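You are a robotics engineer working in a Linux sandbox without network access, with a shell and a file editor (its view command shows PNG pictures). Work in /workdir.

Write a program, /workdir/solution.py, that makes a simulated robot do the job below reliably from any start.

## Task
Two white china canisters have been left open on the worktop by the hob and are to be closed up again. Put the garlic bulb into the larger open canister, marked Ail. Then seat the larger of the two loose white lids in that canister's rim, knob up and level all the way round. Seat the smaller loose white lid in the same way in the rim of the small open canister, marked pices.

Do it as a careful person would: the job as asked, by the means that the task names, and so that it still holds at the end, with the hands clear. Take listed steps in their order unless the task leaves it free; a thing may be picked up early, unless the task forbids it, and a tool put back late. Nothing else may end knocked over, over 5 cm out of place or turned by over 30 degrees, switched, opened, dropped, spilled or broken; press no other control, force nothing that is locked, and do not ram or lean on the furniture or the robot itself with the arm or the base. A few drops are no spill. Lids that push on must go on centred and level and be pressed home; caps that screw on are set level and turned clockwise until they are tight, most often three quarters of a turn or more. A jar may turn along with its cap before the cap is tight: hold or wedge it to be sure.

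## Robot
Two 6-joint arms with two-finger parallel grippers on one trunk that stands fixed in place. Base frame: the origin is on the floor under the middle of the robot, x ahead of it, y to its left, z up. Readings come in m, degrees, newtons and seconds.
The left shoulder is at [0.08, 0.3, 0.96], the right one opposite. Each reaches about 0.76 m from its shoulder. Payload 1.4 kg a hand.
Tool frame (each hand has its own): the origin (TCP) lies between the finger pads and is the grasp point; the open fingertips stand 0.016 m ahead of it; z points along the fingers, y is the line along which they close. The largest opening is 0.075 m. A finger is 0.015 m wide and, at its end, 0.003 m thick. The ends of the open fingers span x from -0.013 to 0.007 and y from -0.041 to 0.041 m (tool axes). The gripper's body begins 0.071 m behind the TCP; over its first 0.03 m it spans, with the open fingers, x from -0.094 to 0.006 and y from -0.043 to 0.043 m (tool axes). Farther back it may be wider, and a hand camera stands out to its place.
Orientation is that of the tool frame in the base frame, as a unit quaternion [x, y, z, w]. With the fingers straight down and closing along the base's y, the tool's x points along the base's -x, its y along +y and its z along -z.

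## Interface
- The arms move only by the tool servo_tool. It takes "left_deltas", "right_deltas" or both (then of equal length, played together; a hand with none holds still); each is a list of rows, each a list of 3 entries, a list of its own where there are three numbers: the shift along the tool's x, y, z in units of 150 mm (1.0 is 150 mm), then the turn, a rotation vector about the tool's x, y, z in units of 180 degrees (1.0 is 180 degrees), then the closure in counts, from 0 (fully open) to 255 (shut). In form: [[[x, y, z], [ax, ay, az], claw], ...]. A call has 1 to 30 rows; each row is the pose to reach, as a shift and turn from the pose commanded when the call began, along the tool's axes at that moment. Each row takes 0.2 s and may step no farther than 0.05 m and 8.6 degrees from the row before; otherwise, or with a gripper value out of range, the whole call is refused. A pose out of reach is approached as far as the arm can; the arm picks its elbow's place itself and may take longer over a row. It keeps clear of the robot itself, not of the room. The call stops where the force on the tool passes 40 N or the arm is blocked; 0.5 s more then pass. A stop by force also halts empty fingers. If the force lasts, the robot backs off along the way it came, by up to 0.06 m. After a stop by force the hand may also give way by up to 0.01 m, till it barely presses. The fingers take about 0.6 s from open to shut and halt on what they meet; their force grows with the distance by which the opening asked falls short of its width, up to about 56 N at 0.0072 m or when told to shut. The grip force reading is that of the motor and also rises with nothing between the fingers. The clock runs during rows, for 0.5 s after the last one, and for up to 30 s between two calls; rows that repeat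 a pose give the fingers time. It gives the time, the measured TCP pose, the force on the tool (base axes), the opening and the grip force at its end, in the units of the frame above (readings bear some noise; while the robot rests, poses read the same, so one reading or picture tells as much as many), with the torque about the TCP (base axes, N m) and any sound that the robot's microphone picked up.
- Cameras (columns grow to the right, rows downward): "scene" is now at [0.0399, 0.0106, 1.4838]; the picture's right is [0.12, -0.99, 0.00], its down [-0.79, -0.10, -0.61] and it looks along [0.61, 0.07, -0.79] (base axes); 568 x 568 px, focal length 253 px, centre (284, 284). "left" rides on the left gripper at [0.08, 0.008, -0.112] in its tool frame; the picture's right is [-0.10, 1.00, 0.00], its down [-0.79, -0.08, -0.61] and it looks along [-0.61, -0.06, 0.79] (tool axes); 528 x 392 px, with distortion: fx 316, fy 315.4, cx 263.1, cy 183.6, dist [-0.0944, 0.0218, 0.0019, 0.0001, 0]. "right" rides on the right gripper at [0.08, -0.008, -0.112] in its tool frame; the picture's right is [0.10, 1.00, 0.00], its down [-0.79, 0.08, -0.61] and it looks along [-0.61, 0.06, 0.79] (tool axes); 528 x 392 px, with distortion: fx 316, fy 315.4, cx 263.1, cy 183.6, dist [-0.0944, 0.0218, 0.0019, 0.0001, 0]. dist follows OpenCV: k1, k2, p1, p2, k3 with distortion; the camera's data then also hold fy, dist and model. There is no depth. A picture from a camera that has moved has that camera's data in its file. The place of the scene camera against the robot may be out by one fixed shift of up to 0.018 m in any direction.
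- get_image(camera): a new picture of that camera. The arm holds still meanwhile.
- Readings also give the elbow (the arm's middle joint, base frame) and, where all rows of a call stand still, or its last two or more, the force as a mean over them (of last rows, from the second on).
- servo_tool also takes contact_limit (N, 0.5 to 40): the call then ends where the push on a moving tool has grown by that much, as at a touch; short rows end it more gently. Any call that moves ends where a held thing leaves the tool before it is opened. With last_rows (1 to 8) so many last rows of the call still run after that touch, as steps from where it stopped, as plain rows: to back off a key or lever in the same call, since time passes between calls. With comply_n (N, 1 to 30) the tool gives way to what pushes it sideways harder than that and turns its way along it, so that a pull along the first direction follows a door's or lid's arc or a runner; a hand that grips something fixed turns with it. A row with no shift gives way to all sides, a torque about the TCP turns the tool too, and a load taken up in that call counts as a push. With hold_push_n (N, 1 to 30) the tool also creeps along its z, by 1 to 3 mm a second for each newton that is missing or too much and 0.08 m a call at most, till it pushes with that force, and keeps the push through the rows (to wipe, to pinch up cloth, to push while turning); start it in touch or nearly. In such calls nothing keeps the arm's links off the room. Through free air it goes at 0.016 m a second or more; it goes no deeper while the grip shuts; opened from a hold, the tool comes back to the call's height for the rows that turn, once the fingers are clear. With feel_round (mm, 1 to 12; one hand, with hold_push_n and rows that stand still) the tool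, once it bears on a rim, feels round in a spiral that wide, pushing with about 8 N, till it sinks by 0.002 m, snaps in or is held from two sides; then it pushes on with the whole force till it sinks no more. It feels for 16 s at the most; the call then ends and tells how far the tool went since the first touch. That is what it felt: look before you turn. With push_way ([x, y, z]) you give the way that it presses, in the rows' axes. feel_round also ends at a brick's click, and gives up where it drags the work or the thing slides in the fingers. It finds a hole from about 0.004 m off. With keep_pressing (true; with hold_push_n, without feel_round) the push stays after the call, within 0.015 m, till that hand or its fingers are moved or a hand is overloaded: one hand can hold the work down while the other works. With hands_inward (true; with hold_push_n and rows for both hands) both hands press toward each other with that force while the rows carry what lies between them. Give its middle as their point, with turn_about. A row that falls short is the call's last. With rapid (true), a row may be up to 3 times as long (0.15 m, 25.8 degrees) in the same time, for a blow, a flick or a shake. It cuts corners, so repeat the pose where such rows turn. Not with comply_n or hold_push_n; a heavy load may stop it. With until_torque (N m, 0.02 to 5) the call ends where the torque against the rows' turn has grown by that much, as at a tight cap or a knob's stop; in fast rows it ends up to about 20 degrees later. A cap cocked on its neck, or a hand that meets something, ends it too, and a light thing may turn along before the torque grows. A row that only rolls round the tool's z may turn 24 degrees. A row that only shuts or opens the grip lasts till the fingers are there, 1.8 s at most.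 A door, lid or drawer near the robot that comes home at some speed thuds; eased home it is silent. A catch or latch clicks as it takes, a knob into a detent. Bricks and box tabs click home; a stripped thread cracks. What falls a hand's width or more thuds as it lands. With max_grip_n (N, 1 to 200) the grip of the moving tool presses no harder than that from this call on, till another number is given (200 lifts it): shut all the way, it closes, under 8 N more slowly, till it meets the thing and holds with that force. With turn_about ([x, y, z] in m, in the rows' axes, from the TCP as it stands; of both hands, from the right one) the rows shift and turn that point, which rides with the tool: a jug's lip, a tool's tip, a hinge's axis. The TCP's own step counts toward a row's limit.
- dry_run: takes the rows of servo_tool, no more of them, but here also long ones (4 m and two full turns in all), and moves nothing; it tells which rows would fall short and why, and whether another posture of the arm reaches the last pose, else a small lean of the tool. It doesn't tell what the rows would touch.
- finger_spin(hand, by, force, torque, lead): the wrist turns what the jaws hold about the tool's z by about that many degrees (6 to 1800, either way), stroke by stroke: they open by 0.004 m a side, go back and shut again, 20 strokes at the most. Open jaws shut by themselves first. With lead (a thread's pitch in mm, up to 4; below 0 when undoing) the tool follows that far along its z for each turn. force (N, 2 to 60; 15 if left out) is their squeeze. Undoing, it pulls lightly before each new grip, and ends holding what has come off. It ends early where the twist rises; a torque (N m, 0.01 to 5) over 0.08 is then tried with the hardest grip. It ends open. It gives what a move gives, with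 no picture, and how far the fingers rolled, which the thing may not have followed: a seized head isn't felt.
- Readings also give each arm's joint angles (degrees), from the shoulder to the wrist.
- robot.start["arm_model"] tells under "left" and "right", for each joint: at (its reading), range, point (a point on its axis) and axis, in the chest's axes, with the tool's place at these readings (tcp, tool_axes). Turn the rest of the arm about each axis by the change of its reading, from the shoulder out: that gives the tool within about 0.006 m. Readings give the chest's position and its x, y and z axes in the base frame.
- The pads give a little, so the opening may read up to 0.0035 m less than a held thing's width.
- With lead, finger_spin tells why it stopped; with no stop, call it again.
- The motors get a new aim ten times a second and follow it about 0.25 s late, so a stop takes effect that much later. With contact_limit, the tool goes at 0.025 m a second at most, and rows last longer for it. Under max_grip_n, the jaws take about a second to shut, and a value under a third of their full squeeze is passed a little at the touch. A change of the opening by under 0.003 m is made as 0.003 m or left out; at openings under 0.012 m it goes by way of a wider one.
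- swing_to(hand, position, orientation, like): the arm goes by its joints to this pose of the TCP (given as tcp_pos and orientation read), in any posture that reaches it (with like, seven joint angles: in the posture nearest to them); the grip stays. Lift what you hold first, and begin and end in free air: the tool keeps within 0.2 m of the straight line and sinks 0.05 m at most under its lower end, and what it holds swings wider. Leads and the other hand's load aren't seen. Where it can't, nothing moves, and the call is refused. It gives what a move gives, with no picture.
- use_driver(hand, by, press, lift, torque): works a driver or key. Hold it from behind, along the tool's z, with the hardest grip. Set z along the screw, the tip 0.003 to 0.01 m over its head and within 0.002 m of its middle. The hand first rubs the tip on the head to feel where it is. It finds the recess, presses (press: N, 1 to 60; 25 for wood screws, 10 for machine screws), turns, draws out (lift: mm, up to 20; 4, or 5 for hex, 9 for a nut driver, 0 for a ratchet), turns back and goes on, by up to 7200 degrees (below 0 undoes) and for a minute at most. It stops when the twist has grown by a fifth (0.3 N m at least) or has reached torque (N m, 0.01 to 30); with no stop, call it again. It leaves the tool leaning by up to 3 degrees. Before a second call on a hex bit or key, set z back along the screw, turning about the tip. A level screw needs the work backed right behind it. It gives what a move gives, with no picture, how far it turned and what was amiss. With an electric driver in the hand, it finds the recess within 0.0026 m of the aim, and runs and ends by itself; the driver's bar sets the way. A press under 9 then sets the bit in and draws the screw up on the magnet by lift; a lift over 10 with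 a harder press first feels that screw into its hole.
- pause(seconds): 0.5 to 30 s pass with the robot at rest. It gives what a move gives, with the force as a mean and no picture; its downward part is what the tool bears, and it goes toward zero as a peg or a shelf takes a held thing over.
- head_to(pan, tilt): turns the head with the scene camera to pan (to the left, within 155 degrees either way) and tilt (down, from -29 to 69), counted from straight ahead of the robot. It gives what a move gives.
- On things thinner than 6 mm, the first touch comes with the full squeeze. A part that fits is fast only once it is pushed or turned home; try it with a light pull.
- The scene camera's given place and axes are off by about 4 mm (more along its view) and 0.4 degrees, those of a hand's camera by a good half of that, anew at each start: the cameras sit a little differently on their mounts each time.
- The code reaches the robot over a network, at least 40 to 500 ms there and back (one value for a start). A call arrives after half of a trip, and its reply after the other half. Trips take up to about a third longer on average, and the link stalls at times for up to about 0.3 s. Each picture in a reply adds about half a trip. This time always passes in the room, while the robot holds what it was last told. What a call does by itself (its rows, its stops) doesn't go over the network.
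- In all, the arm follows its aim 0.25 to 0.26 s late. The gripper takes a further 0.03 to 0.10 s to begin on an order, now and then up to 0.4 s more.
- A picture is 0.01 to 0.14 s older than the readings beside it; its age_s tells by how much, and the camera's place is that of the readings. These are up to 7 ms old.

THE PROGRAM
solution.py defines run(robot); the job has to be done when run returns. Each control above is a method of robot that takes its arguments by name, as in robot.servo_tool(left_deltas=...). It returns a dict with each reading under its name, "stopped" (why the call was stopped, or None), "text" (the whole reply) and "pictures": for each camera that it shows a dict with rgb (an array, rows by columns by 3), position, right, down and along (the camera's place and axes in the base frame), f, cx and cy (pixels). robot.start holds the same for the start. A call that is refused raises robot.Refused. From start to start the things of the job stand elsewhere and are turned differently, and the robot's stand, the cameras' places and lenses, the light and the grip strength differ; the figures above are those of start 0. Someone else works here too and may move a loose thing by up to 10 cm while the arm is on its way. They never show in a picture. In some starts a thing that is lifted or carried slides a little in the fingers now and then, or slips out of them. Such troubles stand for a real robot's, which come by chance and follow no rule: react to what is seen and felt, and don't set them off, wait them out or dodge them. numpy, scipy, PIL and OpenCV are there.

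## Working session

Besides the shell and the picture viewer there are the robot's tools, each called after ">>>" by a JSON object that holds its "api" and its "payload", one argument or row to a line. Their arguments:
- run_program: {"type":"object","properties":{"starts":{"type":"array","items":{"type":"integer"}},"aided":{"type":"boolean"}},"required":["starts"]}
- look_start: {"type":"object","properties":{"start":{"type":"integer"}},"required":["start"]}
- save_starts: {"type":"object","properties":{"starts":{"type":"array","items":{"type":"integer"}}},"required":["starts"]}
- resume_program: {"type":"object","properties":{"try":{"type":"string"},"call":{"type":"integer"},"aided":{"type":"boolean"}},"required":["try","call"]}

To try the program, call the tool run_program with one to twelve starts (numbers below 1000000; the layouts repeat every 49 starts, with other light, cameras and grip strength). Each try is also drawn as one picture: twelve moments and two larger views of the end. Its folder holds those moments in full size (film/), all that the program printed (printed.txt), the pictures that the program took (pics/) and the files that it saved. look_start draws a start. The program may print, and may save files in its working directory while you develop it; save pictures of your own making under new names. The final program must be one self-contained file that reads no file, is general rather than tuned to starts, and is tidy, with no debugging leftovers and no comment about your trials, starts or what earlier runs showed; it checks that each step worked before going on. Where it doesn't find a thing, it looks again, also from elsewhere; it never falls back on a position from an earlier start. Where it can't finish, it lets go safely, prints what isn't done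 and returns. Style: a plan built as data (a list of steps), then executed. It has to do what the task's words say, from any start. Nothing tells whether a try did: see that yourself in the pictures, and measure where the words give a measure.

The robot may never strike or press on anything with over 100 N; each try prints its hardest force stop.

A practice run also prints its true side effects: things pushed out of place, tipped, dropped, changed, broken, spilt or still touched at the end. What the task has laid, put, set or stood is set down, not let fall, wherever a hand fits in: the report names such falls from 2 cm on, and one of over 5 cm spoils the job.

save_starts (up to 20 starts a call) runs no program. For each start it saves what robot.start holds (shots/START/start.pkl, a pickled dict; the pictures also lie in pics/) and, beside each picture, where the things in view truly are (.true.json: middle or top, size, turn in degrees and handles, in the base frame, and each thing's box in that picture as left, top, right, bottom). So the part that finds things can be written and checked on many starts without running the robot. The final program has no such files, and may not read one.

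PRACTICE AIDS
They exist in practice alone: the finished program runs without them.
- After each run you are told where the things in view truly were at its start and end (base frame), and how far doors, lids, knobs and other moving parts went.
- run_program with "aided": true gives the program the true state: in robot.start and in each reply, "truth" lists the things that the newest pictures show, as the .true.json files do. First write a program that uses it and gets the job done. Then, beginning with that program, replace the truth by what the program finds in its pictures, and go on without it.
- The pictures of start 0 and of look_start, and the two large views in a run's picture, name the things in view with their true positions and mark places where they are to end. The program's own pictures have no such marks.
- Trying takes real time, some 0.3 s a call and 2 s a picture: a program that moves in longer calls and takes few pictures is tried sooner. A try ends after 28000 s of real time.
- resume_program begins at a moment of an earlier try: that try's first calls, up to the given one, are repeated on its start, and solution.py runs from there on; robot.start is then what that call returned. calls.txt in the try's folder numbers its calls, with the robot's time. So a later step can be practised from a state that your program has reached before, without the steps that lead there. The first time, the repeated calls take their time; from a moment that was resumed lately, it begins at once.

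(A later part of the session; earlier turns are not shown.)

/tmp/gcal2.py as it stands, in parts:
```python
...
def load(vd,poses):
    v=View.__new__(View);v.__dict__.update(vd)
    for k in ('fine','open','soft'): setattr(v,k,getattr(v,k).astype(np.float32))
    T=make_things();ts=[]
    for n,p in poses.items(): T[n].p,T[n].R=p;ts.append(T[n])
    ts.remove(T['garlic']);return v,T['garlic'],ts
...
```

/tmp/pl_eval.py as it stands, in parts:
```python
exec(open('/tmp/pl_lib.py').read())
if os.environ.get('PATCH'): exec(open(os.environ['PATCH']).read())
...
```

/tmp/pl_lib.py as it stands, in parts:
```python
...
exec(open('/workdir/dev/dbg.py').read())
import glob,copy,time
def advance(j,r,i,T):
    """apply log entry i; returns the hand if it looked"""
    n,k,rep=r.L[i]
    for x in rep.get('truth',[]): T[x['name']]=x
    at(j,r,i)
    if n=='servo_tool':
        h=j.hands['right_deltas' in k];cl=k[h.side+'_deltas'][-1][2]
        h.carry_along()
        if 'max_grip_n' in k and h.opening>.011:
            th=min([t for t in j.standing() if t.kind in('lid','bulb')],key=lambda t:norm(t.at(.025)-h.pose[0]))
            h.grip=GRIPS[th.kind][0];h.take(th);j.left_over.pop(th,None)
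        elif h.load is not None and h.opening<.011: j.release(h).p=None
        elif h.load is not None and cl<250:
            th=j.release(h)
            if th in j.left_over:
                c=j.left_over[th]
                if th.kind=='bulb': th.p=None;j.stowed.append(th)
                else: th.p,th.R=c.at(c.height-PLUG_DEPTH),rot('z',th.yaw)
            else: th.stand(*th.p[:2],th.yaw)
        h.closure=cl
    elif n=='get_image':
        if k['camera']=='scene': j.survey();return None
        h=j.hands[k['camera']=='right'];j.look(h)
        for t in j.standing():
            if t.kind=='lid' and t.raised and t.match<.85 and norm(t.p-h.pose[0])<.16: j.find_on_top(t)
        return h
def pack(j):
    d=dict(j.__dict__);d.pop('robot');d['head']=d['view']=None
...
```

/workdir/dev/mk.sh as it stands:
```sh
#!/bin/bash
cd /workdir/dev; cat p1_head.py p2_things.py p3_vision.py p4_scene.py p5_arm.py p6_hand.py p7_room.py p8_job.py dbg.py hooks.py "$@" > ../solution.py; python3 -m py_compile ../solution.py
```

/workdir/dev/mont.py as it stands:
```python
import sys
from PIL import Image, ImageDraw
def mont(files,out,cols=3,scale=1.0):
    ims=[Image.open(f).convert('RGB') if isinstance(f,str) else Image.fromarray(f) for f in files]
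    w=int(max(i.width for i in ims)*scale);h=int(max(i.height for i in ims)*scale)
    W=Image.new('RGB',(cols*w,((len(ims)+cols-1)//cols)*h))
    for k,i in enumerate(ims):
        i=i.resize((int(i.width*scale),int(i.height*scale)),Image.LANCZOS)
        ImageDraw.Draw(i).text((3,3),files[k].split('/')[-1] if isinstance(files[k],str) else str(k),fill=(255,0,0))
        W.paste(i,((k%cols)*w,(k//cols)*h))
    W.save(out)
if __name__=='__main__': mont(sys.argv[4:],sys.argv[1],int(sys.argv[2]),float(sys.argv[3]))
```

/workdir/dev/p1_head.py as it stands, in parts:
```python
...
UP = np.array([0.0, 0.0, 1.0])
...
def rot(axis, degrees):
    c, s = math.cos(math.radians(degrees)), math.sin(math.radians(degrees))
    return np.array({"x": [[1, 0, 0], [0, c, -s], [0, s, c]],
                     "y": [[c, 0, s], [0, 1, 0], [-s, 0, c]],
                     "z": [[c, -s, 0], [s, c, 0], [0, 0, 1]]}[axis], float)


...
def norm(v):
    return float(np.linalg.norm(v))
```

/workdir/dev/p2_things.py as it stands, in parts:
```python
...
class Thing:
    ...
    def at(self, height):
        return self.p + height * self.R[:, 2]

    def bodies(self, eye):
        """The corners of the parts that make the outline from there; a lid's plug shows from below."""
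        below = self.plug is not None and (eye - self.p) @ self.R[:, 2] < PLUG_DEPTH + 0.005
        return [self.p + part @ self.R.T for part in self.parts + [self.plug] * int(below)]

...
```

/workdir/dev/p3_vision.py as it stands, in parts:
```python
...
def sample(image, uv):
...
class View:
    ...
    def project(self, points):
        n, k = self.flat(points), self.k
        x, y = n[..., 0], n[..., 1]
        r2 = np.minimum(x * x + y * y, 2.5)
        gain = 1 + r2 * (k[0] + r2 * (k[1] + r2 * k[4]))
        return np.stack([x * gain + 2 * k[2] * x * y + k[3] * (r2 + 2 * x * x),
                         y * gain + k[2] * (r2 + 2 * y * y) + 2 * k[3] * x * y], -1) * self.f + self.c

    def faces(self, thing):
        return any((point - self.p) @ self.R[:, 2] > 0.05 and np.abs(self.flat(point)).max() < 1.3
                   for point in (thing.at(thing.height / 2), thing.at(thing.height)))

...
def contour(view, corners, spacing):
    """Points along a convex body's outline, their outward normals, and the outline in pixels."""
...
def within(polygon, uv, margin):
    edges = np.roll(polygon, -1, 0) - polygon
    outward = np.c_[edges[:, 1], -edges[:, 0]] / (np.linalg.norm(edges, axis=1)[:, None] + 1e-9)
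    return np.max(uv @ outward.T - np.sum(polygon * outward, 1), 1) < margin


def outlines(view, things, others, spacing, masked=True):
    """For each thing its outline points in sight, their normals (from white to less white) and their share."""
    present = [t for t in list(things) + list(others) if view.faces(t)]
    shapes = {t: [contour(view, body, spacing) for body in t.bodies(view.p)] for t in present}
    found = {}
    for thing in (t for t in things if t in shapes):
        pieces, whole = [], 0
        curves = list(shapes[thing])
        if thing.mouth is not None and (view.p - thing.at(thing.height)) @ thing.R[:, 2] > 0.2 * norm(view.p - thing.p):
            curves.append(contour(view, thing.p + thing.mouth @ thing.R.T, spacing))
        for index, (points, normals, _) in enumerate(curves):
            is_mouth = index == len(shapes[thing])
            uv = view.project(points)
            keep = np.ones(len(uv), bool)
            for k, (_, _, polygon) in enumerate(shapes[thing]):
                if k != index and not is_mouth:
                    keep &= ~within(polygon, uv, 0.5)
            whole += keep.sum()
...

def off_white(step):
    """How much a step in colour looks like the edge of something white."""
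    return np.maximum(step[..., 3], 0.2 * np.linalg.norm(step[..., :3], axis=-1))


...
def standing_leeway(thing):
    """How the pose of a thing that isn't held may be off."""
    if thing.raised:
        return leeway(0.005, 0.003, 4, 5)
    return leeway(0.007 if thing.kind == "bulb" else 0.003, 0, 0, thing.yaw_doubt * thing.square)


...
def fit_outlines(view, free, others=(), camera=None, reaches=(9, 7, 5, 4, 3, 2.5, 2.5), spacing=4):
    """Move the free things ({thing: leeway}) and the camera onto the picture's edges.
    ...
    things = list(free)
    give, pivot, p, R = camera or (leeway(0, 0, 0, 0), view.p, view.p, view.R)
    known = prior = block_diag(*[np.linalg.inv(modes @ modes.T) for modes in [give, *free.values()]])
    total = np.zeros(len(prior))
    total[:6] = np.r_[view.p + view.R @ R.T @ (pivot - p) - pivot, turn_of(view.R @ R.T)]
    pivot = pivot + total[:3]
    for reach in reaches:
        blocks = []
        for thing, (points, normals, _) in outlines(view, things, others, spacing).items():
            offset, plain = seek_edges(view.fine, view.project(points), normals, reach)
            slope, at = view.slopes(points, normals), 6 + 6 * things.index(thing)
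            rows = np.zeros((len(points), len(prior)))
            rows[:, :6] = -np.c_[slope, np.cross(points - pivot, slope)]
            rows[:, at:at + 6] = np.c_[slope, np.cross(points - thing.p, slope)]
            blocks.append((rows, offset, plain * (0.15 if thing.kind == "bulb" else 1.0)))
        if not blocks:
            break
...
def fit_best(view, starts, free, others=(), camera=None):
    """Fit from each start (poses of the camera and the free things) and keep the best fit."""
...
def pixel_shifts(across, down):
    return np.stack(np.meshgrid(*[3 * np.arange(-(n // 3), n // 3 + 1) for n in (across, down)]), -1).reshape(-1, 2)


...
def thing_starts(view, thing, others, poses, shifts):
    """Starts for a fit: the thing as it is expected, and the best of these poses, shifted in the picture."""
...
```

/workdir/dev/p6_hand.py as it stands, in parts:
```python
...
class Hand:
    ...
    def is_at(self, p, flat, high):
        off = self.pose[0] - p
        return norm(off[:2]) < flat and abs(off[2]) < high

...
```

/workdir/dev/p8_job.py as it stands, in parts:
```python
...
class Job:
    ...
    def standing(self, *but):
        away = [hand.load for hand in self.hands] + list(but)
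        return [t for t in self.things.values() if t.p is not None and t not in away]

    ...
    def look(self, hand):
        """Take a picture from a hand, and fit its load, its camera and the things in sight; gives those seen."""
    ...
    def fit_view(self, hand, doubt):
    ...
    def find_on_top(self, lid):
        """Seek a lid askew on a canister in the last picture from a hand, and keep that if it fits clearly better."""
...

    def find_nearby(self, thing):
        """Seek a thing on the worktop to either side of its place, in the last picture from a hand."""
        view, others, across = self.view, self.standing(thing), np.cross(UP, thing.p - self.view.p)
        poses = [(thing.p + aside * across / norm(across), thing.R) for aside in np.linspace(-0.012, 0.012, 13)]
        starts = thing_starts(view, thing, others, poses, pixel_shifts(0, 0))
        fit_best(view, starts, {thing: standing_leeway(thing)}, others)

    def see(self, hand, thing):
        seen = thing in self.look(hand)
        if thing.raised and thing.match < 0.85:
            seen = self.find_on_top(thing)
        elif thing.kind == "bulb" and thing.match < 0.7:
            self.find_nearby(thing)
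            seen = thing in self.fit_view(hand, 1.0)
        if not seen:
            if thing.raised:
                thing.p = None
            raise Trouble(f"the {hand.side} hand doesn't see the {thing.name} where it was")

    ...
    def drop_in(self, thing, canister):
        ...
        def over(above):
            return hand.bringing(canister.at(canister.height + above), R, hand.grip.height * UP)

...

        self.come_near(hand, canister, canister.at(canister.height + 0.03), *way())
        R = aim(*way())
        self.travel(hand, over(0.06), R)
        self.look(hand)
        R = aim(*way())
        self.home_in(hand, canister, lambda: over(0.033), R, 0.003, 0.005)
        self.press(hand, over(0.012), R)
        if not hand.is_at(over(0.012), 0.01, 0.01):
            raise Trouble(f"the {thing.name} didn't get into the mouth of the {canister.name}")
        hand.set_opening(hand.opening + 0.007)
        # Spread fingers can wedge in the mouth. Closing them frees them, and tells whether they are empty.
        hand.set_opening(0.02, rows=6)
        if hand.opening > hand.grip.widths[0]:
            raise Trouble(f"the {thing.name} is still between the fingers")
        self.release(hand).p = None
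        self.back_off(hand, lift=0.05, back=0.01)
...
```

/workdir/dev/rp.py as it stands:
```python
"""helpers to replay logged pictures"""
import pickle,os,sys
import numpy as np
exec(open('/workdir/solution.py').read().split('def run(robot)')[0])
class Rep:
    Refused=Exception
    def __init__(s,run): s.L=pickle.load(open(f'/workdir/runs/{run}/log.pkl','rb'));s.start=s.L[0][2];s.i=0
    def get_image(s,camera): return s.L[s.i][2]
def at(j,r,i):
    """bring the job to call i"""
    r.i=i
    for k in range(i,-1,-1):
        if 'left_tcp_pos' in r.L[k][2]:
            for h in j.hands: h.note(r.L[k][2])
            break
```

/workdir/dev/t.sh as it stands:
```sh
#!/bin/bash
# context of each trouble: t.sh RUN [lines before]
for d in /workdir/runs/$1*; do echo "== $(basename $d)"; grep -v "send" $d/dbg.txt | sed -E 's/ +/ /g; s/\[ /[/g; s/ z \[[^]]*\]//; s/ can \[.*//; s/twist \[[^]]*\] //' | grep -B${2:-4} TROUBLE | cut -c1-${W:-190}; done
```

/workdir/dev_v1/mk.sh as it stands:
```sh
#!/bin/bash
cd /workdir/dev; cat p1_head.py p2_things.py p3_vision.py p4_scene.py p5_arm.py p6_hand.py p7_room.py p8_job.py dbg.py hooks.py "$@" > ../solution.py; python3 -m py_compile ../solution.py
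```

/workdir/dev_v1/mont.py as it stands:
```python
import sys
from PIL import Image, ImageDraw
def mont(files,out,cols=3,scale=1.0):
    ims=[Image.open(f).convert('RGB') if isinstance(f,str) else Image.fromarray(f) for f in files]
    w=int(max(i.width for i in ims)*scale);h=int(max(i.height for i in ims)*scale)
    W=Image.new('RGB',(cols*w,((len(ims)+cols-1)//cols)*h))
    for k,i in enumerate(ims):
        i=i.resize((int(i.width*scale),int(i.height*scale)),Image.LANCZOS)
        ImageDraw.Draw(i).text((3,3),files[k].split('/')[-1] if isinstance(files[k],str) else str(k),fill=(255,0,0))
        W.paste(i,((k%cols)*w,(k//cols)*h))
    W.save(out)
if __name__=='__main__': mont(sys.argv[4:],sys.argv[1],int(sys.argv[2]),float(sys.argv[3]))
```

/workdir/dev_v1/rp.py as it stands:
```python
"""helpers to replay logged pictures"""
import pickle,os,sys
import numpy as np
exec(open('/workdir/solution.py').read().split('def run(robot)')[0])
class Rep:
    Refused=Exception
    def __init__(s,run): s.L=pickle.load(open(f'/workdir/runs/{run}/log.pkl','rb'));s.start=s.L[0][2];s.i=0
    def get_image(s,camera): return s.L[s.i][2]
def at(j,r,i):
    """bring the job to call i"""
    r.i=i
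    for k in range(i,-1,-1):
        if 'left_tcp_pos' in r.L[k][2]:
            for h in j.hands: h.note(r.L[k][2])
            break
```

```bash
cd /workdir/dev; python3 - <<'E'
s=open('p3_vision.py').read()
old=s[s.index('def outlines('):s.index('def off_white')]
new='''def outlines(view, things, others, spacing, masked=True, faint=False):
    """For each thing its outline points in sight, their normals (from white to less white) and their share.

    With faint, the points where a thing stands before another white one count too.
    """
    present = [t for t in list(things) + list(others) if view.faces(t)]
    shapes = {t: [contour(view, body, spacing) for body in t.bodies(view.p)] for t in present}
    found = {}
    for thing in (t for t in things if t in shapes):
        pieces, whole = [], 0
        curves = list(shapes[thing])
        from_above = (view.p - thing.at(thing.height)) @ thing.R[:, 2] / norm(view.p - thing.p)
        if thing.mouth is not None and from_above > LOW:
            curves.append(contour(view, thing.p + thing.mouth @ thing.R.T, spacing))
        for index, (points, normals, _) in enumerate(curves):
            is_mouth = index == len(shapes[thing])
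            uv = view.project(points)
            keep = np.ones(len(uv), bool)
            for k, (_, _, polygon) in enumerate(shapes[thing]):
                if k != index and not is_mouth:
                    keep &= ~within(polygon, uv, 0.5)
            if is_mouth and from_above < 0.2:
                keep &= (points - thing.at(thing.height)) @ (view.p - thing.at(thing.height)) > 0
            whole += keep.sum()
            if masked:
                keep &= sample(view.open, uv) > 0.9
            for other in present:
                behind = norm(other.p - view.p) > norm(thing.p - view.p) + 0.03
                if other is not thing and not (behind and (is_mouth or faint and FAINT)):
                    for _, _, polygon in shapes[other]:
                        keep &= ~within(polygon, uv, 1.0)
            pieces.append((points[keep], -normals[keep] if is_mouth else normals[keep]))
        points, normals = (np.concatenate(x) for x in zip(*pieces))
        if len(points):
            found[thing] = points, normals, len(points) / whole
    return found


'''
s=s.replace(old,"LOW, FAINT = 0.04, True\n\n\n"+new).replace("in outlines(view, things, others, spacing).items():","in outlines(view, things, others, spacing, faint=spacing > 2).items():")
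open('p3_vision.py','w').write(s)
E
./mk.sh; cd ..; echo 'FAINT=False' > /tmp/pa.py; echo 'LOW=0.2' > /tmp/pb.py
export OMP_NUM_THREADS=1; python3 /tmp/pl_eval.py; PATCH=/tmp/pa.py python3 /tmp/pl_eval.py;  PATCH=/tmp/pb.py python3 /tmp/pl_eval.py
```

```text
028_start12_1   held   1.1   0.0   0.1 tilt 39 sh 0.34 m 0.86 | check   7.9   1.3  -2.6 tilt 39 sh 0.44 m 0.97 lean 0.8
028_start20_1   held   1.4  -0.5  -0.0 tilt 46 sh 0.27 m 0.83 | check   6.3  -0.9  -0.3 tilt 46 sh 0.30 m 0.77 lean 3.9
028_start21_0   held  -0.5   0.3   0.1 tilt 68 sh 0.26 m 0.81 | check   3.4   0.5   0.4 tilt 55 sh 0.20 m 0.67 lean 3.2
028_start21_1   held   1.0   0.7  -0.3 tilt 45 sh 0.27 m 0.89 | check   6.4   0.1  -1.0 tilt 45 sh 0.23 m 0.91 lean 3.6
028_start22_1   held   0.5   0.0   0.1 tilt 42 sh 0.38 m 0.80 | check   6.2  -0.1  -1.0 tilt 41 sh 0.41 m 0.89 lean 3.3
028_start25_2   held  -1.1   0.0   0.0 tilt 57 sh 0.52 m 0.71 | check   5.6   0.1  -0.4 tilt 55 sh 0.24 m 0.93 lean 4.8
028_start26_0   held   1.1  -0.5  -0.5 tilt 39 sh 0.23 m 0.88 | check   5.0  -0.1  -0.8 tilt 40 sh 0.19 m 0.95 lean 1.4
028_start26_1   held   0.6  -0.4  -0.5 tilt 52 sh 0.41 m 0.78 | check   4.4  -1.0  -1.5 tilt 53 sh 0.27 m 0.78 lean 4.0
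028_start29_0   held   1.0  -0.3   0.3 tilt 57 sh 0.25 m 0.85 | check   3.1  -0.4   0.1 tilt 55 sh 0.16 m 0.92 lean 2.5
028_start29_1   held   0.8   0.7  -0.5 tilt 56 sh 0.50 m 0.83 | check   4.5   0.3  -0.9 tilt 55 sh 0.24 m 0.90 lean 4.8
028_start30_1   held   1.2  -0.3  -0.5 tilt 46 sh 0.36 m 0.77 | check   6.4  -0.4  -1.2 tilt 46 sh 0.31 m 0.79 lean 3.3
028_start31_1   held   1.6  -1.3  -0.3 tilt 62 sh 0.30 m 0.80 | check   4.8  -2.5  -1.1 tilt 55 sh 0.19 m 0.90 lean 4.4
029_start35_1   held   2.0   0.3  -0.2 tilt 50 sh 0.36 m 0.89 | check   7.4   0.2  -0.6 tilt 50 sh 0.30 m 0.83 lean 4.6
029_start36_1   held  -0.1  -0.7  -0.6 tilt 56 sh 0.44 m 0.89 | check   5.0  -0.8  -1.2 tilt 56 sh 0.23 m 0.93 lean 3.3
029_start37_0   held   0.5   1.2   0.4 tilt 42 sh 0.25 m 0.94 | check   3.7   1.7   0.4 tilt 42 sh 0.21 m 0.92 lean 2.0
029_start37_1   held   1.1   0.5  -0.3 tilt 41 sh 0.35 m 0.79 | check  10.3   1.2  -2.6 tilt 41 sh 0.36 m 0.88 lean 2.2
029_start38_1   held   0.6  -0.6  -0.2 tilt 41 sh 0.34 m 0.84 | check   4.8  -1.6  -0.5 tilt 42 sh 0.35 m 0.93 lean 3.3
029_start41_1   held   1.5   0.6  -0.6 tilt 46 sh 0.33 m 0.82 | check   5.1   0.2  -0.2 tilt 46 sh 0.29 m 0.90 lean 3.7
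029_start42_1   held  -0.2  -0.5  -0.2 tilt 49 sh 0.29 m 0.81 | check   4.1  -0.3  -1.5 tilt 50 sh 0.21 m 0.94 lean 2.2
029_start45_0   held   1.2  -0.5   0.5 tilt 41 sh 0.22 m 0.91 | check   6.0   0.9  -0.6 tilt 42 sh 0.21 m 0.96 lean 1.8
029_start45_1   held   0.7  -0.3  -0.4 tilt 50 sh 0.35 m 0.83 | check   6.5  -0.9  -1.2 tilt 50 sh 0.28 m 0.89 lean 3.7
030_start116_1  held   1.0   0.1  -0.6 tilt 41 sh 0.36 m 0.80 | check  12.5  -1.6  -3.3 tilt 43 sh 0.36 m 0.85 lean 2.4
030_start42_0   held  -0.8  -0.4  -0.8 tilt 76 sh 0.13 m 0.71 | check   3.8   0.0   0.3 tilt 55 sh 0.25 m 0.90 lean 2.2
030_start42_1   held   0.7  -0.7  -0.7 tilt 50 sh 0.31 m 0.80 | check   7.3  -0.5  -0.9 tilt 50 sh 0.29 m 0.83 lean 3.5
030_start47_0   held   1.3  -0.3   0.0 tilt 46 sh 0.20 m 0.91 | check   4.0   0.6   0.5 tilt 47 sh 0.14 m 0.99 lean 2.6
030_start47_1   held   0.3  -0.0  -0.1 tilt 53 sh 0.41 m 0.76 | check   4.3  -0.6  -1.5 tilt 54 sh 0.24 m 0.97 lean 4.1
030_start48_0   held  -0.1  -0.4  -0.4 tilt 65 sh 0.30 m 0.78 | check   3.0  -0.8   0.5 tilt 55 sh 0.14 m 0.92 lean 2.8
030_start48_1   held   1.1  -0.7  -0.4 tilt 53 sh 0.32 m 0.66 | check   6.9  -2.5  -0.3 tilt 54 sh 0.20 m 0.57 lean 3.9
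030_start51_1   held   1.3  -1.0   0.3 tilt 42 sh 0.36 m 0.73 | check   9.6  -1.8  -1.9 tilt 42 sh 0.36 m 0.68 lean 2.7
030_start54_0   held  -0.2   0.3  -0.7 tilt 80 sh 0.07 m 0.88 | check   3.9   0.8  -0.3 tilt 56 sh 0.22 m 0.88 lean 3.0
030_start57_0   held  -0.2   0.2   0.5 tilt 53 sh 0.27 m 0.88 | check   3.5  -2.1   0.3 tilt 54 sh 0.16 m 0.89 lean 2.7
030_start73_0   held  -6.0  -1.6  -0.3 tilt 75 sh 0.18 m 0.80 | check  -3.4  -0.4   0.4 tilt 55 sh 0.18 m 0.85 lean 0.9
030_start73_2   held   1.8   0.1  -0.7 tilt 70 sh 0.26 m 0.90 | check   3.4   0.6  -0.1 tilt 56 sh 0.27 m 0.91 lean 0.3
030_start88_0   held   1.0  -0.1   0.8 tilt 84 sh 0.05 m 0.77 | check   3.3  -0.4   0.5 tilt 55 sh 0.38 m 0.86 lean 2.6
held steep 55 mean [ 0.8 -0.  -0.1] sd [0.6 0.5 0.4] max [2.  1.3 0.9] match 0.83
held flat 16 mean [ 0.1 -0.1 -0.5] sd [1.8 0.6 0.4] max [6.  1.6 1.1] match 0.81
check steep 55 mean [ 3.1 -0.1 -0.4] sd [3.3 0.9 0.9] max [12.5  2.5  3.3] match 0.91
check flat 16 mean [ 1.2 -0.   0. ] sd [2.2 0.5 0.4] max [3.9 0.9 1. ] match 0.88
028_start25_0   held   0.2   0.6  -0.8 tilt 59 sh 0.26 m 0.79 | check  -4.0  -0.3   0.9 tilt 55 sh 0.11 m 0.98 lean 0.4
029_start32_1   held  -1.4  -0.6  -0.9 tilt 73 sh 0.16 m 0.76 | check  -3.1  -0.4   0.6 tilt 55 sh 0.35 m 0.84 lean 0.5
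029_start35_0   held   0.6   0.8   0.7 tilt 50 sh 0.18 m 0.83 | check  -4.3  -1.0   0.8 tilt 51 sh 0.10 m 0.95 lean 0.4
030_start73_0   held  -6.8  -1.8  -0.3 tilt 75 sh 0.18 m 0.81 | check  -4.1  -0.6   0.5 tilt 56 sh 0.19 m 0.85 lean 1.1
030_start73_2   held   2.4   0.2  -0.7 tilt 70 sh 0.25 m 0.91 | check   3.2   0.7  -0.2 tilt 56 sh 0.27 m 0.90 lean 0.3
held steep 55 mean [ 0.8 -0.1 -0.1] sd [0.6 0.5 0.5] max [2.1 1.3 1.2] match 0.83
held flat 16 mean [ 0.1 -0.2 -0.5] sd [2.3 0.6 0.5] max [6.8 1.8 1.2] match 0.81
check steep 55 mean [0.3 0.  0.1] sd [1.4 0.5 0.5] max [4.3 1.3 1. ] match 0.92
check flat 16 mean [-0.2 -0.1  0.1] sd [1.8 0.5 0.4] max [4.1 0.9 1. ] match 0.91
028_start12_1   held   1.1   0.0   0.1 tilt 39 sh 0.34 m 0.86 | check   7.8   1.2  -2.5 tilt 39 sh 0.44 m 0.97 lean 1.0
028_start20_1   held   1.3  -0.4   0.0 tilt 46 sh 0.27 m 0.82 | check   6.4  -0.8  -1.0 tilt 46 sh 0.23 m 0.93 lean 3.8
028_start21_0   held  -0.1   0.6   0.1 tilt 68 sh 0.15 m 0.82 | check   3.7   0.5   0.5 tilt 55 sh 0.17 m 0.95 lean 3.2
028_start21_1   held   0.9   0.8  -0.2 tilt 45 sh 0.27 m 0.89 | check   6.4   0.1  -1.0 tilt 45 sh 0.23 m 0.91 lean 3.6
028_start22_1   held   0.5   0.0   0.1 tilt 42 sh 0.38 m 0.79 | check   6.2  -0.1  -0.9 tilt 41 sh 0.41 m 0.89 lean 3.3
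028_start25_2   held  -1.1   0.0   0.0 tilt 57 sh 0.52 m 0.71 | check   5.5   0.1  -0.5 tilt 55 sh 0.24 m 0.93 lean 4.8
028_start26_0   held   1.1  -0.5  -0.5 tilt 39 sh 0.23 m 0.87 | check   5.0  -0.1  -0.7 tilt 40 sh 0.19 m 0.95 lean 1.4
028_start26_1   held  -0.1   0.1  -1.1 tilt 52 sh 0.28 m 0.77 | check   5.3  -1.0  -1.0 tilt 53 sh 0.27 m 0.79 lean 3.9
028_start29_1   held   0.6   0.8  -0.5 tilt 56 sh 0.41 m 0.82 | check   5.5   0.4  -1.1 tilt 55 sh 0.25 m 0.92 lean 4.7
028_start30_1   held   1.2  -0.4  -0.5 tilt 46 sh 0.36 m 0.77 | check   6.3  -0.4  -1.2 tilt 46 sh 0.31 m 0.79 lean 3.3
028_start31_1   held   1.3  -1.2  -0.4 tilt 62 sh 0.18 m 0.89 | check   5.3  -2.7  -0.9 tilt 55 sh 0.19 m 0.90 lean 4.4
029_start35_1   held   2.0   0.3  -0.2 tilt 50 sh 0.36 m 0.89 | check   7.4   0.2  -0.6 tilt 50 sh 0.30 m 0.83 lean 4.6
029_start36_1   held   0.0  -0.4  -0.5 tilt 56 sh 0.33 m 0.87 | check   6.2  -0.9  -1.3 tilt 56 sh 0.23 m 0.93 lean 4.4
029_start37_0   held   0.5   1.2   0.3 tilt 42 sh 0.25 m 0.94 | check   3.6   1.7   0.4 tilt 42 sh 0.21 m 0.92 lean 2.0
029_start37_1   held   1.1   0.6  -0.3 tilt 41 sh 0.35 m 0.79 | check   6.9  -0.1  -1.2 tilt 41 sh 0.35 m 0.88 lean 3.0
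029_start41_1   held   1.5   0.6  -0.6 tilt 46 sh 0.33 m 0.82 | check   5.1   0.2  -0.2 tilt 46 sh 0.29 m 0.90 lean 3.7
029_start42_1   held  -0.1  -0.5  -0.2 tilt 49 sh 0.29 m 0.81 | check   4.2  -0.2  -1.5 tilt 50 sh 0.21 m 0.94 lean 2.2
029_start45_0   held   1.2  -0.5   0.5 tilt 41 sh 0.22 m 0.91 | check   6.0   0.9  -0.6 tilt 42 sh 0.21 m 0.96 lean 1.8
029_start45_1   held   0.7  -0.3  -0.4 tilt 50 sh 0.35 m 0.83 | check   6.5  -0.9  -1.2 tilt 50 sh 0.28 m 0.89 lean 3.7
030_start116_1  held   1.0   0.1  -0.6 tilt 41 sh 0.36 m 0.80 | check   7.9  -1.1  -1.2 tilt 43 sh 0.35 m 0.84 lean 3.6
030_start42_0   held  -1.0  -0.5  -0.8 tilt 76 sh 0.13 m 0.70 | check   3.8   0.1   0.3 tilt 55 sh 0.30 m 0.90 lean 2.2
030_start42_1   held   0.7  -0.7  -0.7 tilt 50 sh 0.31 m 0.80 | check   6.9  -0.5  -1.2 tilt 50 sh 0.26 m 0.90 lean 3.4
030_start47_0   held   1.3  -0.3   0.0 tilt 46 sh 0.20 m 0.91 | check   4.0   0.6   0.5 tilt 47 sh 0.14 m 0.99 lean 2.6
030_start47_1   held   0.3  -0.0  -0.1 tilt 53 sh 0.41 m 0.76 | check   4.3  -0.6  -1.5 tilt 54 sh 0.24 m 0.97 lean 4.1
030_start48_0   held   0.2  -0.4  -0.2 tilt 65 sh 0.19 m 0.82 | check   3.0  -0.7   0.5 tilt 55 sh 0.18 m 0.76 lean 2.8
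030_start48_1   held   2.4  -1.0   0.3 tilt 53 sh 0.18 m 0.57 | check   6.8  -2.2  -0.4 tilt 53 sh 0.20 m 0.55 lean 3.9
030_start51_1   held   1.3  -0.9   0.3 tilt 42 sh 0.36 m 0.73 | check   9.7  -1.8  -1.9 tilt 42 sh 0.36 m 0.68 lean 2.7
030_start54_0   held  -0.2   0.3  -0.7 tilt 80 sh 0.07 m 0.88 | check   4.8   1.0   0.4 tilt 55 sh 0.27 m 0.93 lean 3.2
030_start57_0   held  -0.2   0.2   0.5 tilt 53 sh 0.27 m 0.88 | check   3.5  -2.1   0.3 tilt 54 sh 0.16 m 0.89 lean 2.7
030_start73_2   held   2.0   0.1  -0.6 tilt 70 sh 0.26 m 0.91 | check   3.5   0.7  -0.1 tilt 56 sh 0.27 m 0.90 lean 0.3
030_start88_0   held   1.0  -0.1   0.8 tilt 84 sh 0.05 m 0.78 | check   3.6  -0.3   0.8 tilt 55 sh 0.39 m 0.95 lean 2.8
held steep 55 mean [ 0.9 -0.  -0.1] sd [0.7 0.5 0.4] max [2.6 1.2 1.1] match 0.84
held flat 16 mean [ 0.6 -0.  -0.5] sd [0.9 0.5 0.5] max [2.  1.  1.2] match 0.83
check steep 55 mean [ 2.9 -0.1 -0.3] sd [3.1 0.9 0.8] max [9.7 2.7 2.5] match 0.91
check flat 16 mean [ 1.4 -0.   0.2] sd [2.2 0.6 0.5] max [4.8 1.  1. ] match 0.90
```

```bash
cd /workdir/dev; python3 - <<'E'
s=open('p3_vision.py').read()
s=s.replace("behind = norm(other.p - view.p) > norm(thing.p - view.p) + 0.03","behind = norm((other.p - view.p)[:2]) > norm((thing.p - view.p)[:2]) + 0.03")
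open('p3_vision.py','w').write(s)
E
./mk.sh; cd ..; export OMP_NUM_THREADS=1; python3 /tmp/pl_eval.py; PATCH=/tmp/pb.py python3 /tmp/pl_eval.py; rm -f /tmp/rl/*; DRAW=1 python3 /tmp/pl_eval.py start73_0 029_start35_0 start25_0 start73_2 >/dev/null; ls /tmp/rl
```

```text
030_start48_1   held   1.1  -0.7  -0.4 tilt 53 sh 0.32 m 0.65 | check   4.2  -1.6  -0.6 tilt 53 sh 0.20 m 0.59 lean 1.0
030_start73_0   held  -6.0  -1.6  -0.3 tilt 75 sh 0.18 m 0.80 | check  -4.0  -0.4   0.5 tilt 55 sh 0.18 m 0.85 lean 0.9
030_start73_2   held   1.9   0.1  -0.6 tilt 70 sh 0.26 m 0.91 | check   3.5   0.7  -0.1 tilt 56 sh 0.27 m 0.91 lean 0.4
held steep 55 mean [ 0.8 -0.  -0.1] sd [0.6 0.5 0.4] max [2.  1.3 0.9] match 0.83
held flat 16 mean [ 0.1 -0.1 -0.5] sd [1.8 0.6 0.4] max [6.  1.6 1.1] match 0.81
check steep 55 mean [ 0.6  0.1 -0.1] sd [1.3 0.5 0.4] max [4.2 1.6 1. ] match 0.92
check flat 16 mean [0.  0.1 0. ] sd [1.6 0.5 0.4] max [4.  0.9 1. ] match 0.91
030_start48_1   held   2.4  -1.0   0.3 tilt 53 sh 0.18 m 0.58 | check   4.9  -1.7  -0.4 tilt 53 sh 0.19 m 0.57 lean 0.9
030_start73_2   held   1.7   0.0  -0.7 tilt 70 sh 0.26 m 0.90 | check   3.6   0.6  -0.1 tilt 56 sh 0.27 m 0.90 lean 0.4
held steep 55 mean [ 0.9 -0.  -0.1] sd [0.7 0.5 0.4] max [2.6 1.2 1.1] match 0.84
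held flat 16 mean [ 0.5 -0.  -0.5] sd [0.9 0.5 0.5] max [1.9 1.  1.2] match 0.83
check steep 55 mean [ 0.6  0.1 -0. ] sd [1.3 0.5 0.5] max [4.9 1.7 1. ] match 0.92
check flat 16 mean [0.2 0.  0.1] sd [1.4 0.5 0.4] max [3.6 1.  1. ] match 0.91
d003_030_start73_2.jpg
d007_030_start73_2.jpg
d008_028_start25_0.jpg
d008_029_start35_0.jpg
d008_030_start73_0.jpg
d010_030_start73_2.jpg
d011_028_start25_0.jpg
d011_030_start73_0.jpg
d012_029_start35_0.jpg
d013_028_start25_0.jpg
d016_030_start73_2.jpg
d018_029_start35_0.jpg
d018_030_start73_0.jpg
d018_030_start73_2.jpg
d019_028_start25_0.jpg
d020_029_start35_0.jpg
d020_030_start73_0.jpg
d021_028_start25_0.jpg
```

```bash
cd /tmp/rl; DRAW=1 python3 /tmp/pl_eval.py start48_1 >/dev/null; ls *48*; python3 /workdir/dev/mont.py /tmp/m.png 2 0.75 d008_030_start73_0.jpg d011_030_start73_0.jpg d018_030_start73_2.jpg $(ls *48* | tail -1)
```

```text
d007_030_start48_1.jpg
d010_030_start48_1.jpg
d016_030_start48_1.jpg
d018_030_start48_1.jpg
```

View /tmp/m.png

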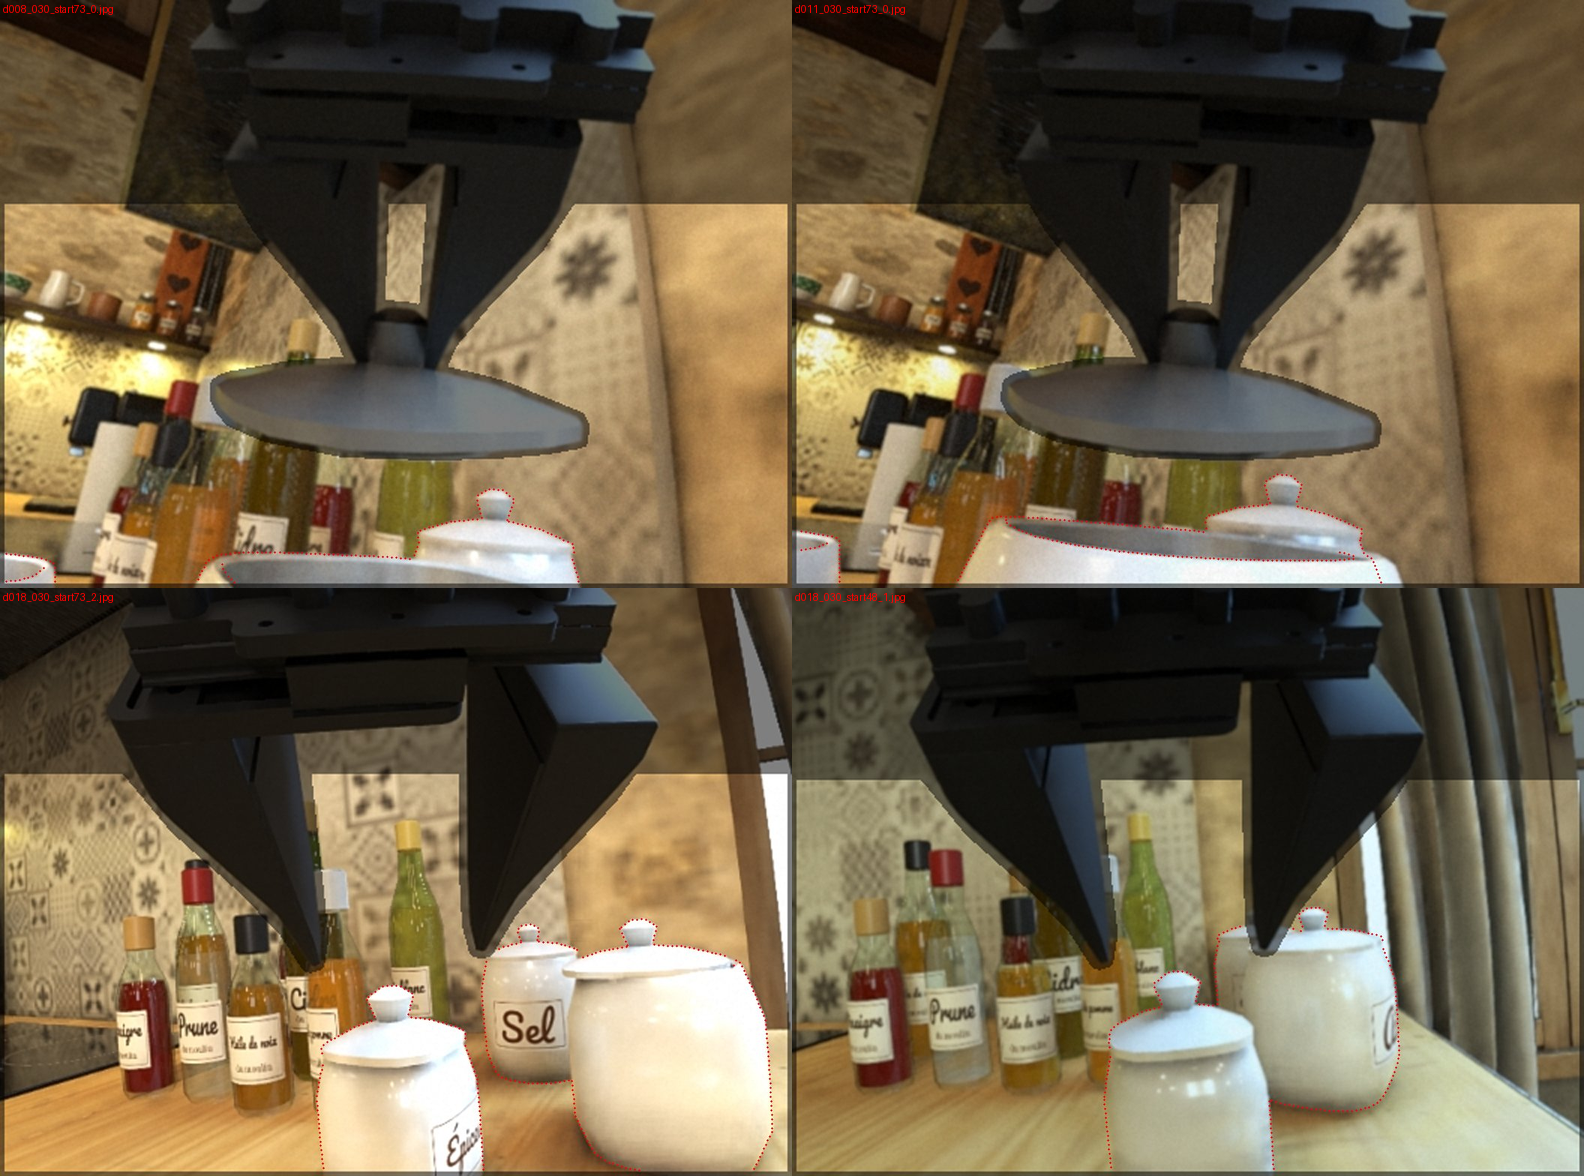

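```bash
cd /workdir/dev; python3 - <<'E'
s=open('p8_job.py').read()
old=s[s.index('    def find_nearby('):s.index('        if not seen:\n            if thing.raised')]
new='''    def find_nearby(self, thing, direction):
        """Seek a thing on the worktop to either side of its place, in the last picture from a hand."""
        view, others = self.view, self.standing(thing)
        way = rot("z", direction) @ ((thing.p - view.p) * (1, 1, 0))
        poses = [(thing.p + aside * way / norm(way), thing.R) for aside in np.linspace(-0.012, 0.012, 13)]
        starts = thing_starts(view, thing, others, poses, pixel_shifts(0, 0))
        fit_best(view, starts, {thing: standing_leeway(thing)}, others)

    def see(self, hand, thing):
        seen = thing in self.look(hand)
        if thing.raised and thing.match < 0.85:
            seen = self.find_on_top(thing)
        elif thing.kind == "bulb" and thing.match < 0.7:
            self.find_nearby(thing, 90)
            seen = thing in self.fit_view(hand, 1.0)
        elif thing.kind == "canister" and thing.match < 0.85:
            self.find_nearby(thing, 0)
            seen = thing in self.fit_view(hand, 0.15)
'''
s=s.replace(old,new);open('p8_job.py','w').write(s)
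s=open('/tmp/pl_lib.py').read()
s=s.replace("j.look(h)\n","""j.look(h)
        if h.load is not None and h.load.kind=='lid':
            c=j.things[h.load.name.replace('lid','canister')]
            if norm(c.at(c.height)-h.load.p)<.025 and c.match<NEAR: j.find_nearby(c,0);j.fit_view(h,.15)
""").replace("import glob,copy,time","import glob,copy,time\nNEAR=.85")
open('/tmp/pl_lib.py','w').write(s)
E
./mk.sh; cd ..; export OMP_NUM_THREADS=1; python3 /tmp/pl_eval.py; PATCH=/tmp/pb.py python3 /tmp/pl_eval.py
```

```text
030_start48_1   held   1.1  -0.8  -0.4 tilt 53 sh 0.32 m 0.67 | check   4.1  -1.7  -0.5 tilt 53 sh 0.20 m 0.59 lean 1.0
030_start73_0   held  -6.0  -1.6  -0.3 tilt 75 sh 0.18 m 0.80 | check  -4.0  -0.4   0.5 tilt 55 sh 0.18 m 0.85 lean 0.9
030_start73_2   held   1.9   0.1  -0.6 tilt 70 sh 0.26 m 0.91 | check   3.5   0.7  -0.1 tilt 56 sh 0.27 m 0.91 lean 0.4
held steep 55 mean [ 0.8 -0.  -0.1] sd [0.6 0.5 0.4] max [2.  1.3 0.9] match 0.83
held flat 16 mean [ 0.2 -0.1 -0.5] sd [1.8 0.6 0.5] max [6.  1.6 1.1] match 0.81
check steep 55 mean [ 0.6  0.1 -0.1] sd [1.3 0.5 0.4] max [4.1 1.7 1.1] match 0.92
check flat 16 mean [0.1 0.1 0. ] sd [1.6 0.5 0.4] max [4.  0.9 1. ] match 0.91
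030_start48_1   held   2.7  -1.1   0.4 tilt 53 sh 0.19 m 0.57 | check   4.2  -1.4  -0.3 tilt 53 sh 0.19 m 0.57 lean 0.9
030_start73_2   held   1.7   0.0  -0.7 tilt 70 sh 0.26 m 0.90 | check   3.6   0.6  -0.1 tilt 56 sh 0.27 m 0.90 lean 0.4
030_start83_1   held   1.8   0.1   0.1 tilt 57 sh 0.28 m 0.80 | check   3.1  -0.8   0.3 tilt 55 sh 0.22 m 0.89 lean 0.8
held steep 55 mean [ 0.9 -0.  -0.1] sd [0.7 0.5 0.4] max [2.7 1.2 1. ] match 0.84
held flat 16 mean [ 0.5 -0.  -0.5] sd [0.9 0.5 0.5] max [1.9 1.  1.2] match 0.83
check steep 55 mean [ 0.6  0.1 -0. ] sd [1.3 0.5 0.5] max [4.2 1.4 1.1] match 0.92
check flat 16 mean [0.2 0.  0.1] sd [1.5 0.5 0.4] max [3.6 1.  1. ] match 0.91
```

```bash
cd /workdir; cat > /tmp/pc.py <<'E'
_fn=Job.find_nearby
def fn(j,thing,d):
    view,others=j.view,j.standing(thing);p0,R0=thing.p,thing.R
    way=(thing.p-view.p)*(1,1,0);way/=norm(way)
    for a in (-.009,-.006,-.003,0,.003):
        thing.p,thing.R=p0+a*way,R0
        m=fit_outlines(view,{thing:standing_leeway(thing)},others)[0]
        print(a,'->',(thing.p-p0)@way*1000,'merit %.2f match %.2f yaw %.1f doubt %.1f'%(m,thing.match,thing.yaw,thing.yaw_doubt))
    thing.p,thing.R=p0,R0
    _fn(j,thing,d);print('chosen',(thing.p-p0)@way*1000,thing.match)
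Job.find_nearby=fn
E
OMP_NUM_THREADS=1 PATCH=/tmp/pc.py python3 /tmp/pl_eval.py start73_0
```

```text
030_start73_0   held  -6.0  -1.6  -0.3 tilt 75 sh 0.18 m 0.80 | check  -4.0  -0.4   0.5 tilt 55 sh 0.18 m 0.85 lean 0.9
held flat 1 mean [-6.  -1.6 -0.3] sd [0. 0. 0.] max [6.  1.6 0.3] match 0.80
check flat 1 mean [-4.  -0.4  0.5] sd [0. 0. 0.] max [4.  0.4 0.5] match 0.85
```

```bash
cd /workdir; sed -i 's/h.load.p)<.025/h.load.p)<.036/' /tmp/pl_lib.py; OMP_NUM_THREADS=1 PATCH=/tmp/pc.py python3 /tmp/pl_eval.py start73_0;  OMP_NUM_THREADS=1 python3 /tmp/pl_eval.py
```

```text
-0.009 -> -0.3262143482198675 merit 0.65 match 0.80 yaw 40.6 doubt 1.0
-0.006 -> -0.18654476030985645 merit 0.67 match 0.80 yaw 40.6 doubt 1.0
-0.003 -> -0.08506385200332907 merit 0.67 match 0.78 yaw 40.6 doubt 1.0
0 -> 0.055386164054587524 merit 0.67 match 0.79 yaw 40.7 doubt 1.0
0.003 -> 0.23498327646849657 merit 0.67 match 0.79 yaw 40.7 doubt 1.0
chosen 0.058006955617968446 0.7951844403147093
030_start73_0   held  -6.4  -1.8  -0.3 tilt 75 sh 0.18 m 0.81 | check  -4.3  -0.4   0.4 tilt 56 sh 0.19 m 0.86 lean 0.7
held flat 1 mean [-6.4 -1.8 -0.3] sd [0. 0. 0.] max [6.4 1.8 0.3] match 0.81
check flat 1 mean [-4.3 -0.4  0.4] sd [0. 0. 0.] max [4.3 0.4 0.4] match 0.86
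030_start48_1   held   1.2  -0.8  -0.4 tilt 53 sh 0.32 m 0.66 | check   4.1  -1.7  -0.6 tilt 53 sh 0.20 m 0.59 lean 1.1
030_start73_0   held  -6.6  -1.8  -0.3 tilt 75 sh 0.18 m 0.81 | check  -4.0  -0.4   0.4 tilt 56 sh 0.19 m 0.85 lean 0.9
030_start73_2   held   2.0   0.1  -0.7 tilt 70 sh 0.26 m 0.90 | check   3.5   0.7  -0.1 tilt 56 sh 0.26 m 0.90 lean 0.3
held steep 55 mean [ 0.8 -0.  -0.1] sd [0.6 0.5 0.4] max [2.  1.3 0.9] match 0.83
held flat 16 mean [ 0.1 -0.1 -0.5] sd [2.  0.6 0.5] max [6.6 1.8 1.1] match 0.81
check steep 55 mean [ 0.6  0.1 -0.1] sd [1.3 0.5 0.4] max [4.1 1.7 1.1] match 0.92
check flat 16 mean [ 0.1  0.1 -0. ] sd [1.6 0.5 0.4] max [4.  0.9 1. ] match 0.91
```

```bash
cd /workdir/dev; python3 - <<'E'
s=open('p3_vision.py').read()
s=s.replace("LOW, FAINT = 0.04, True\n\n\n","")
s=s.replace('''        from_above = (view.p - thing.at(thing.height)) @ thing.R[:, 2] / norm(view.p - thing.p)
        if thing.mouth is not None and from_above > LOW:
''','''        if thing.mouth is not None and (view.p - thing.at(thing.height)) @ thing.R[:, 2] > 0.2 * norm(view.p - thing.p):
''').replace('''            if is_mouth and from_above < 0.2:
                keep &= (points - thing.at(thing.height)) @ (view.p - thing.at(thing.height)) > 0
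''','').replace("faint and FAINT","faint")
open('p3_vision.py','w').write(s)
s=open('p8_job.py').read()
old=s[s.index('    def find_nearby('):s.index('        if not seen:\n            if thing.raised')]
new='''    def find_nearby(self, thing):
        """Seek a thing on the worktop to either side of its place, in the last picture from a hand."""
        view, others, across = self.view, self.standing(thing), np.cross(UP, thing.p - self.view.p)
        poses = [(thing.p + aside * across / norm(across), thing.R) for aside in np.linspace(-0.012, 0.012, 13)]
        starts = thing_starts(view, thing, others, poses, pixel_shifts(0, 0))
        fit_best(view, starts, {thing: standing_leeway(thing)}, others)

    def see(self, hand, thing):
        seen = thing in self.look(hand)
        if thing.raised and thing.match < 0.85:
            seen = self.find_on_top(thing)
        elif thing.kind == "bulb" and thing.match < 0.7:
            self.find_nearby(thing)
            seen = thing in self.fit_view(hand, 1.0)
'''
s=s.replace(old,new)
s=s.replace("if not hand.is_at(over(0.012), 0.01, 0.01):","if not hand.is_at(over(0.002), 0.01, 0.02):")
open('p8_job.py','w').write(s)
E
sed -i 's/^NEAR=.85/NEAR=0/' /tmp/pl_lib.py; ./mk.sh; cd ..; dev/t.sh 030_start83 5; dev/t.sh 030_start88 4; dev/t.sh 030_start76 4; dev/t.sh 029_start32 3
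```

```text
== 030_start83
[8 26s] look right lc:0.83/0.74 sc:0.88/0.45 ll:0.98/1.00 sl:0.92/0.22 gg:0.87/0.35 sc:0.93/1.00 shift [15.5 9.5 -1.2] tilt 21 s48 
[9 32s] PLAN garlic cost 52.9 left grip 8/45 way [-49. 72.] off bearing -30 off axis 41 (array([52., 10., 90.]), 0)
[11 67s] look left sc:0.61/0.33 gg:0.87/1.00 sc?:0.50/0.07 shift [7. -0. -3.9] tilt 55 s48 
[13 73s] look left sc:0.57/0.20 gg:0.86/1.00 shift [9.5 -0.7 -5.2] tilt 74 s35 
[18 81s] look left gg:0.78/0.92 shift [9.4 -0.9 -5.7] tilt 74 s22 
[20 90s] TROUBLE the left hand didn't get hold of the garlic
== 030_start88
[83 190s] look right lc:0.88/0.11 sc:0.93/0.19 shift [17.7 11.9 -9.4] tilt 80 s15 LOAD 0.91 0.80 grip [0. 0. 2.8] lean 21.3 yaw 110 TRUE [0.74, -0.045, 1.058] yaw 110 tilt 21
[83 190s] REL est [-5.7 -4. 35. ] lean 21.3 dyaw 0 TRUE [-5. -3. 35.5] lean 21 dyaw 0
[87 194s] look right lc:0.69/0.12 sc:0.85/0.06 sc:0.96/0.20 shift [18.5 12. -9.3] tilt 78 s16 LOAD 0.87 0.80 grip [0.3 0. 2.5] lean 18.9 yaw 110 TRUE [0.739, -0.044, 1.039] yaw 110 tilt 19
[87 194s] REL est [-6.4 -2.1 16.3] lean 18.9 dyaw -0 TRUE [-6. -2. 16.5] lean 19 dyaw 0
[87 194s] TROUBLE the right hand doesn't get into place at the large canister
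--
[105 234s] look right ll:0.78/0.57 sc:0.97/0.18 shift [19.2 14. -9.1] tilt 81 s51 
[105 234s] REL est [-4.5 -3.6 -0.5] lean 1.1 dyaw -3 TRUE [-6. -4. -0.5] lean 0 dyaw -2
[107 237s] look right lc:0.93/0.42 sc:0.91/1.00 ll:0.92/0.60 sc:0.81/1.00 shift [18. 14.8 -7.3] tilt 55 s63 
[107 237s] REL est [-5.9 -3.8 -0.7] lean 0.7 dyaw -3 TRUE [-6. -4. -0.5] lean 0 dyaw -2
[107 237s] TROUBLE the large lid isn't seated true
== 030_start76
[122 313s] REL est [-5.4 -18.8 44.7] lean 21.6 dyaw 1 TRUE [-15. 0. 47.5] lean 20 dyaw 7
[122 313s] PUT [6.5 80. ] tilt now 80
[125 317s] look right sc?:0.29/0.18 shift [-0.4 -9. 0. ] tilt 79 s4 LOAD 0.84 0.73 grip [2.1 0. -0. ] lean 21.5 yaw 20 TRUE [0.72, -0.013, 1.031] yaw 114 tilt 21
[125 317s] REL est [-5.5 -1.7 27.5] lean 21.5 dyaw 1 TRUE [-14. 14. 30.5] lean 21 dyaw 7
[125 317s] TROUBLE the right hand doesn't see the small canister where it was
== 029_start32
[8 25s] look right lc:0.86/0.71 sc:0.85/0.82 ll:0.98/1.00 sl:0.99/0.39 sc:0.92/0.33 shift [-13. 4.1 2.9] tilt 25 s35 
[9 32s] PLAN garlic cost 16.1 left grip 8/0 way [-10.1 56. ] off bearing 0 off axis -10 (array([56., 8., 90.]), 0)
[11 52s] look left sc:0.63/0.33 gg:0.84/1.00 sc:0.84/0.23 shift [-21.9 3.7 4.1] tilt 56 s60 
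[11 52s] TROUBLE the left hand doesn't reach the garlic that way
```

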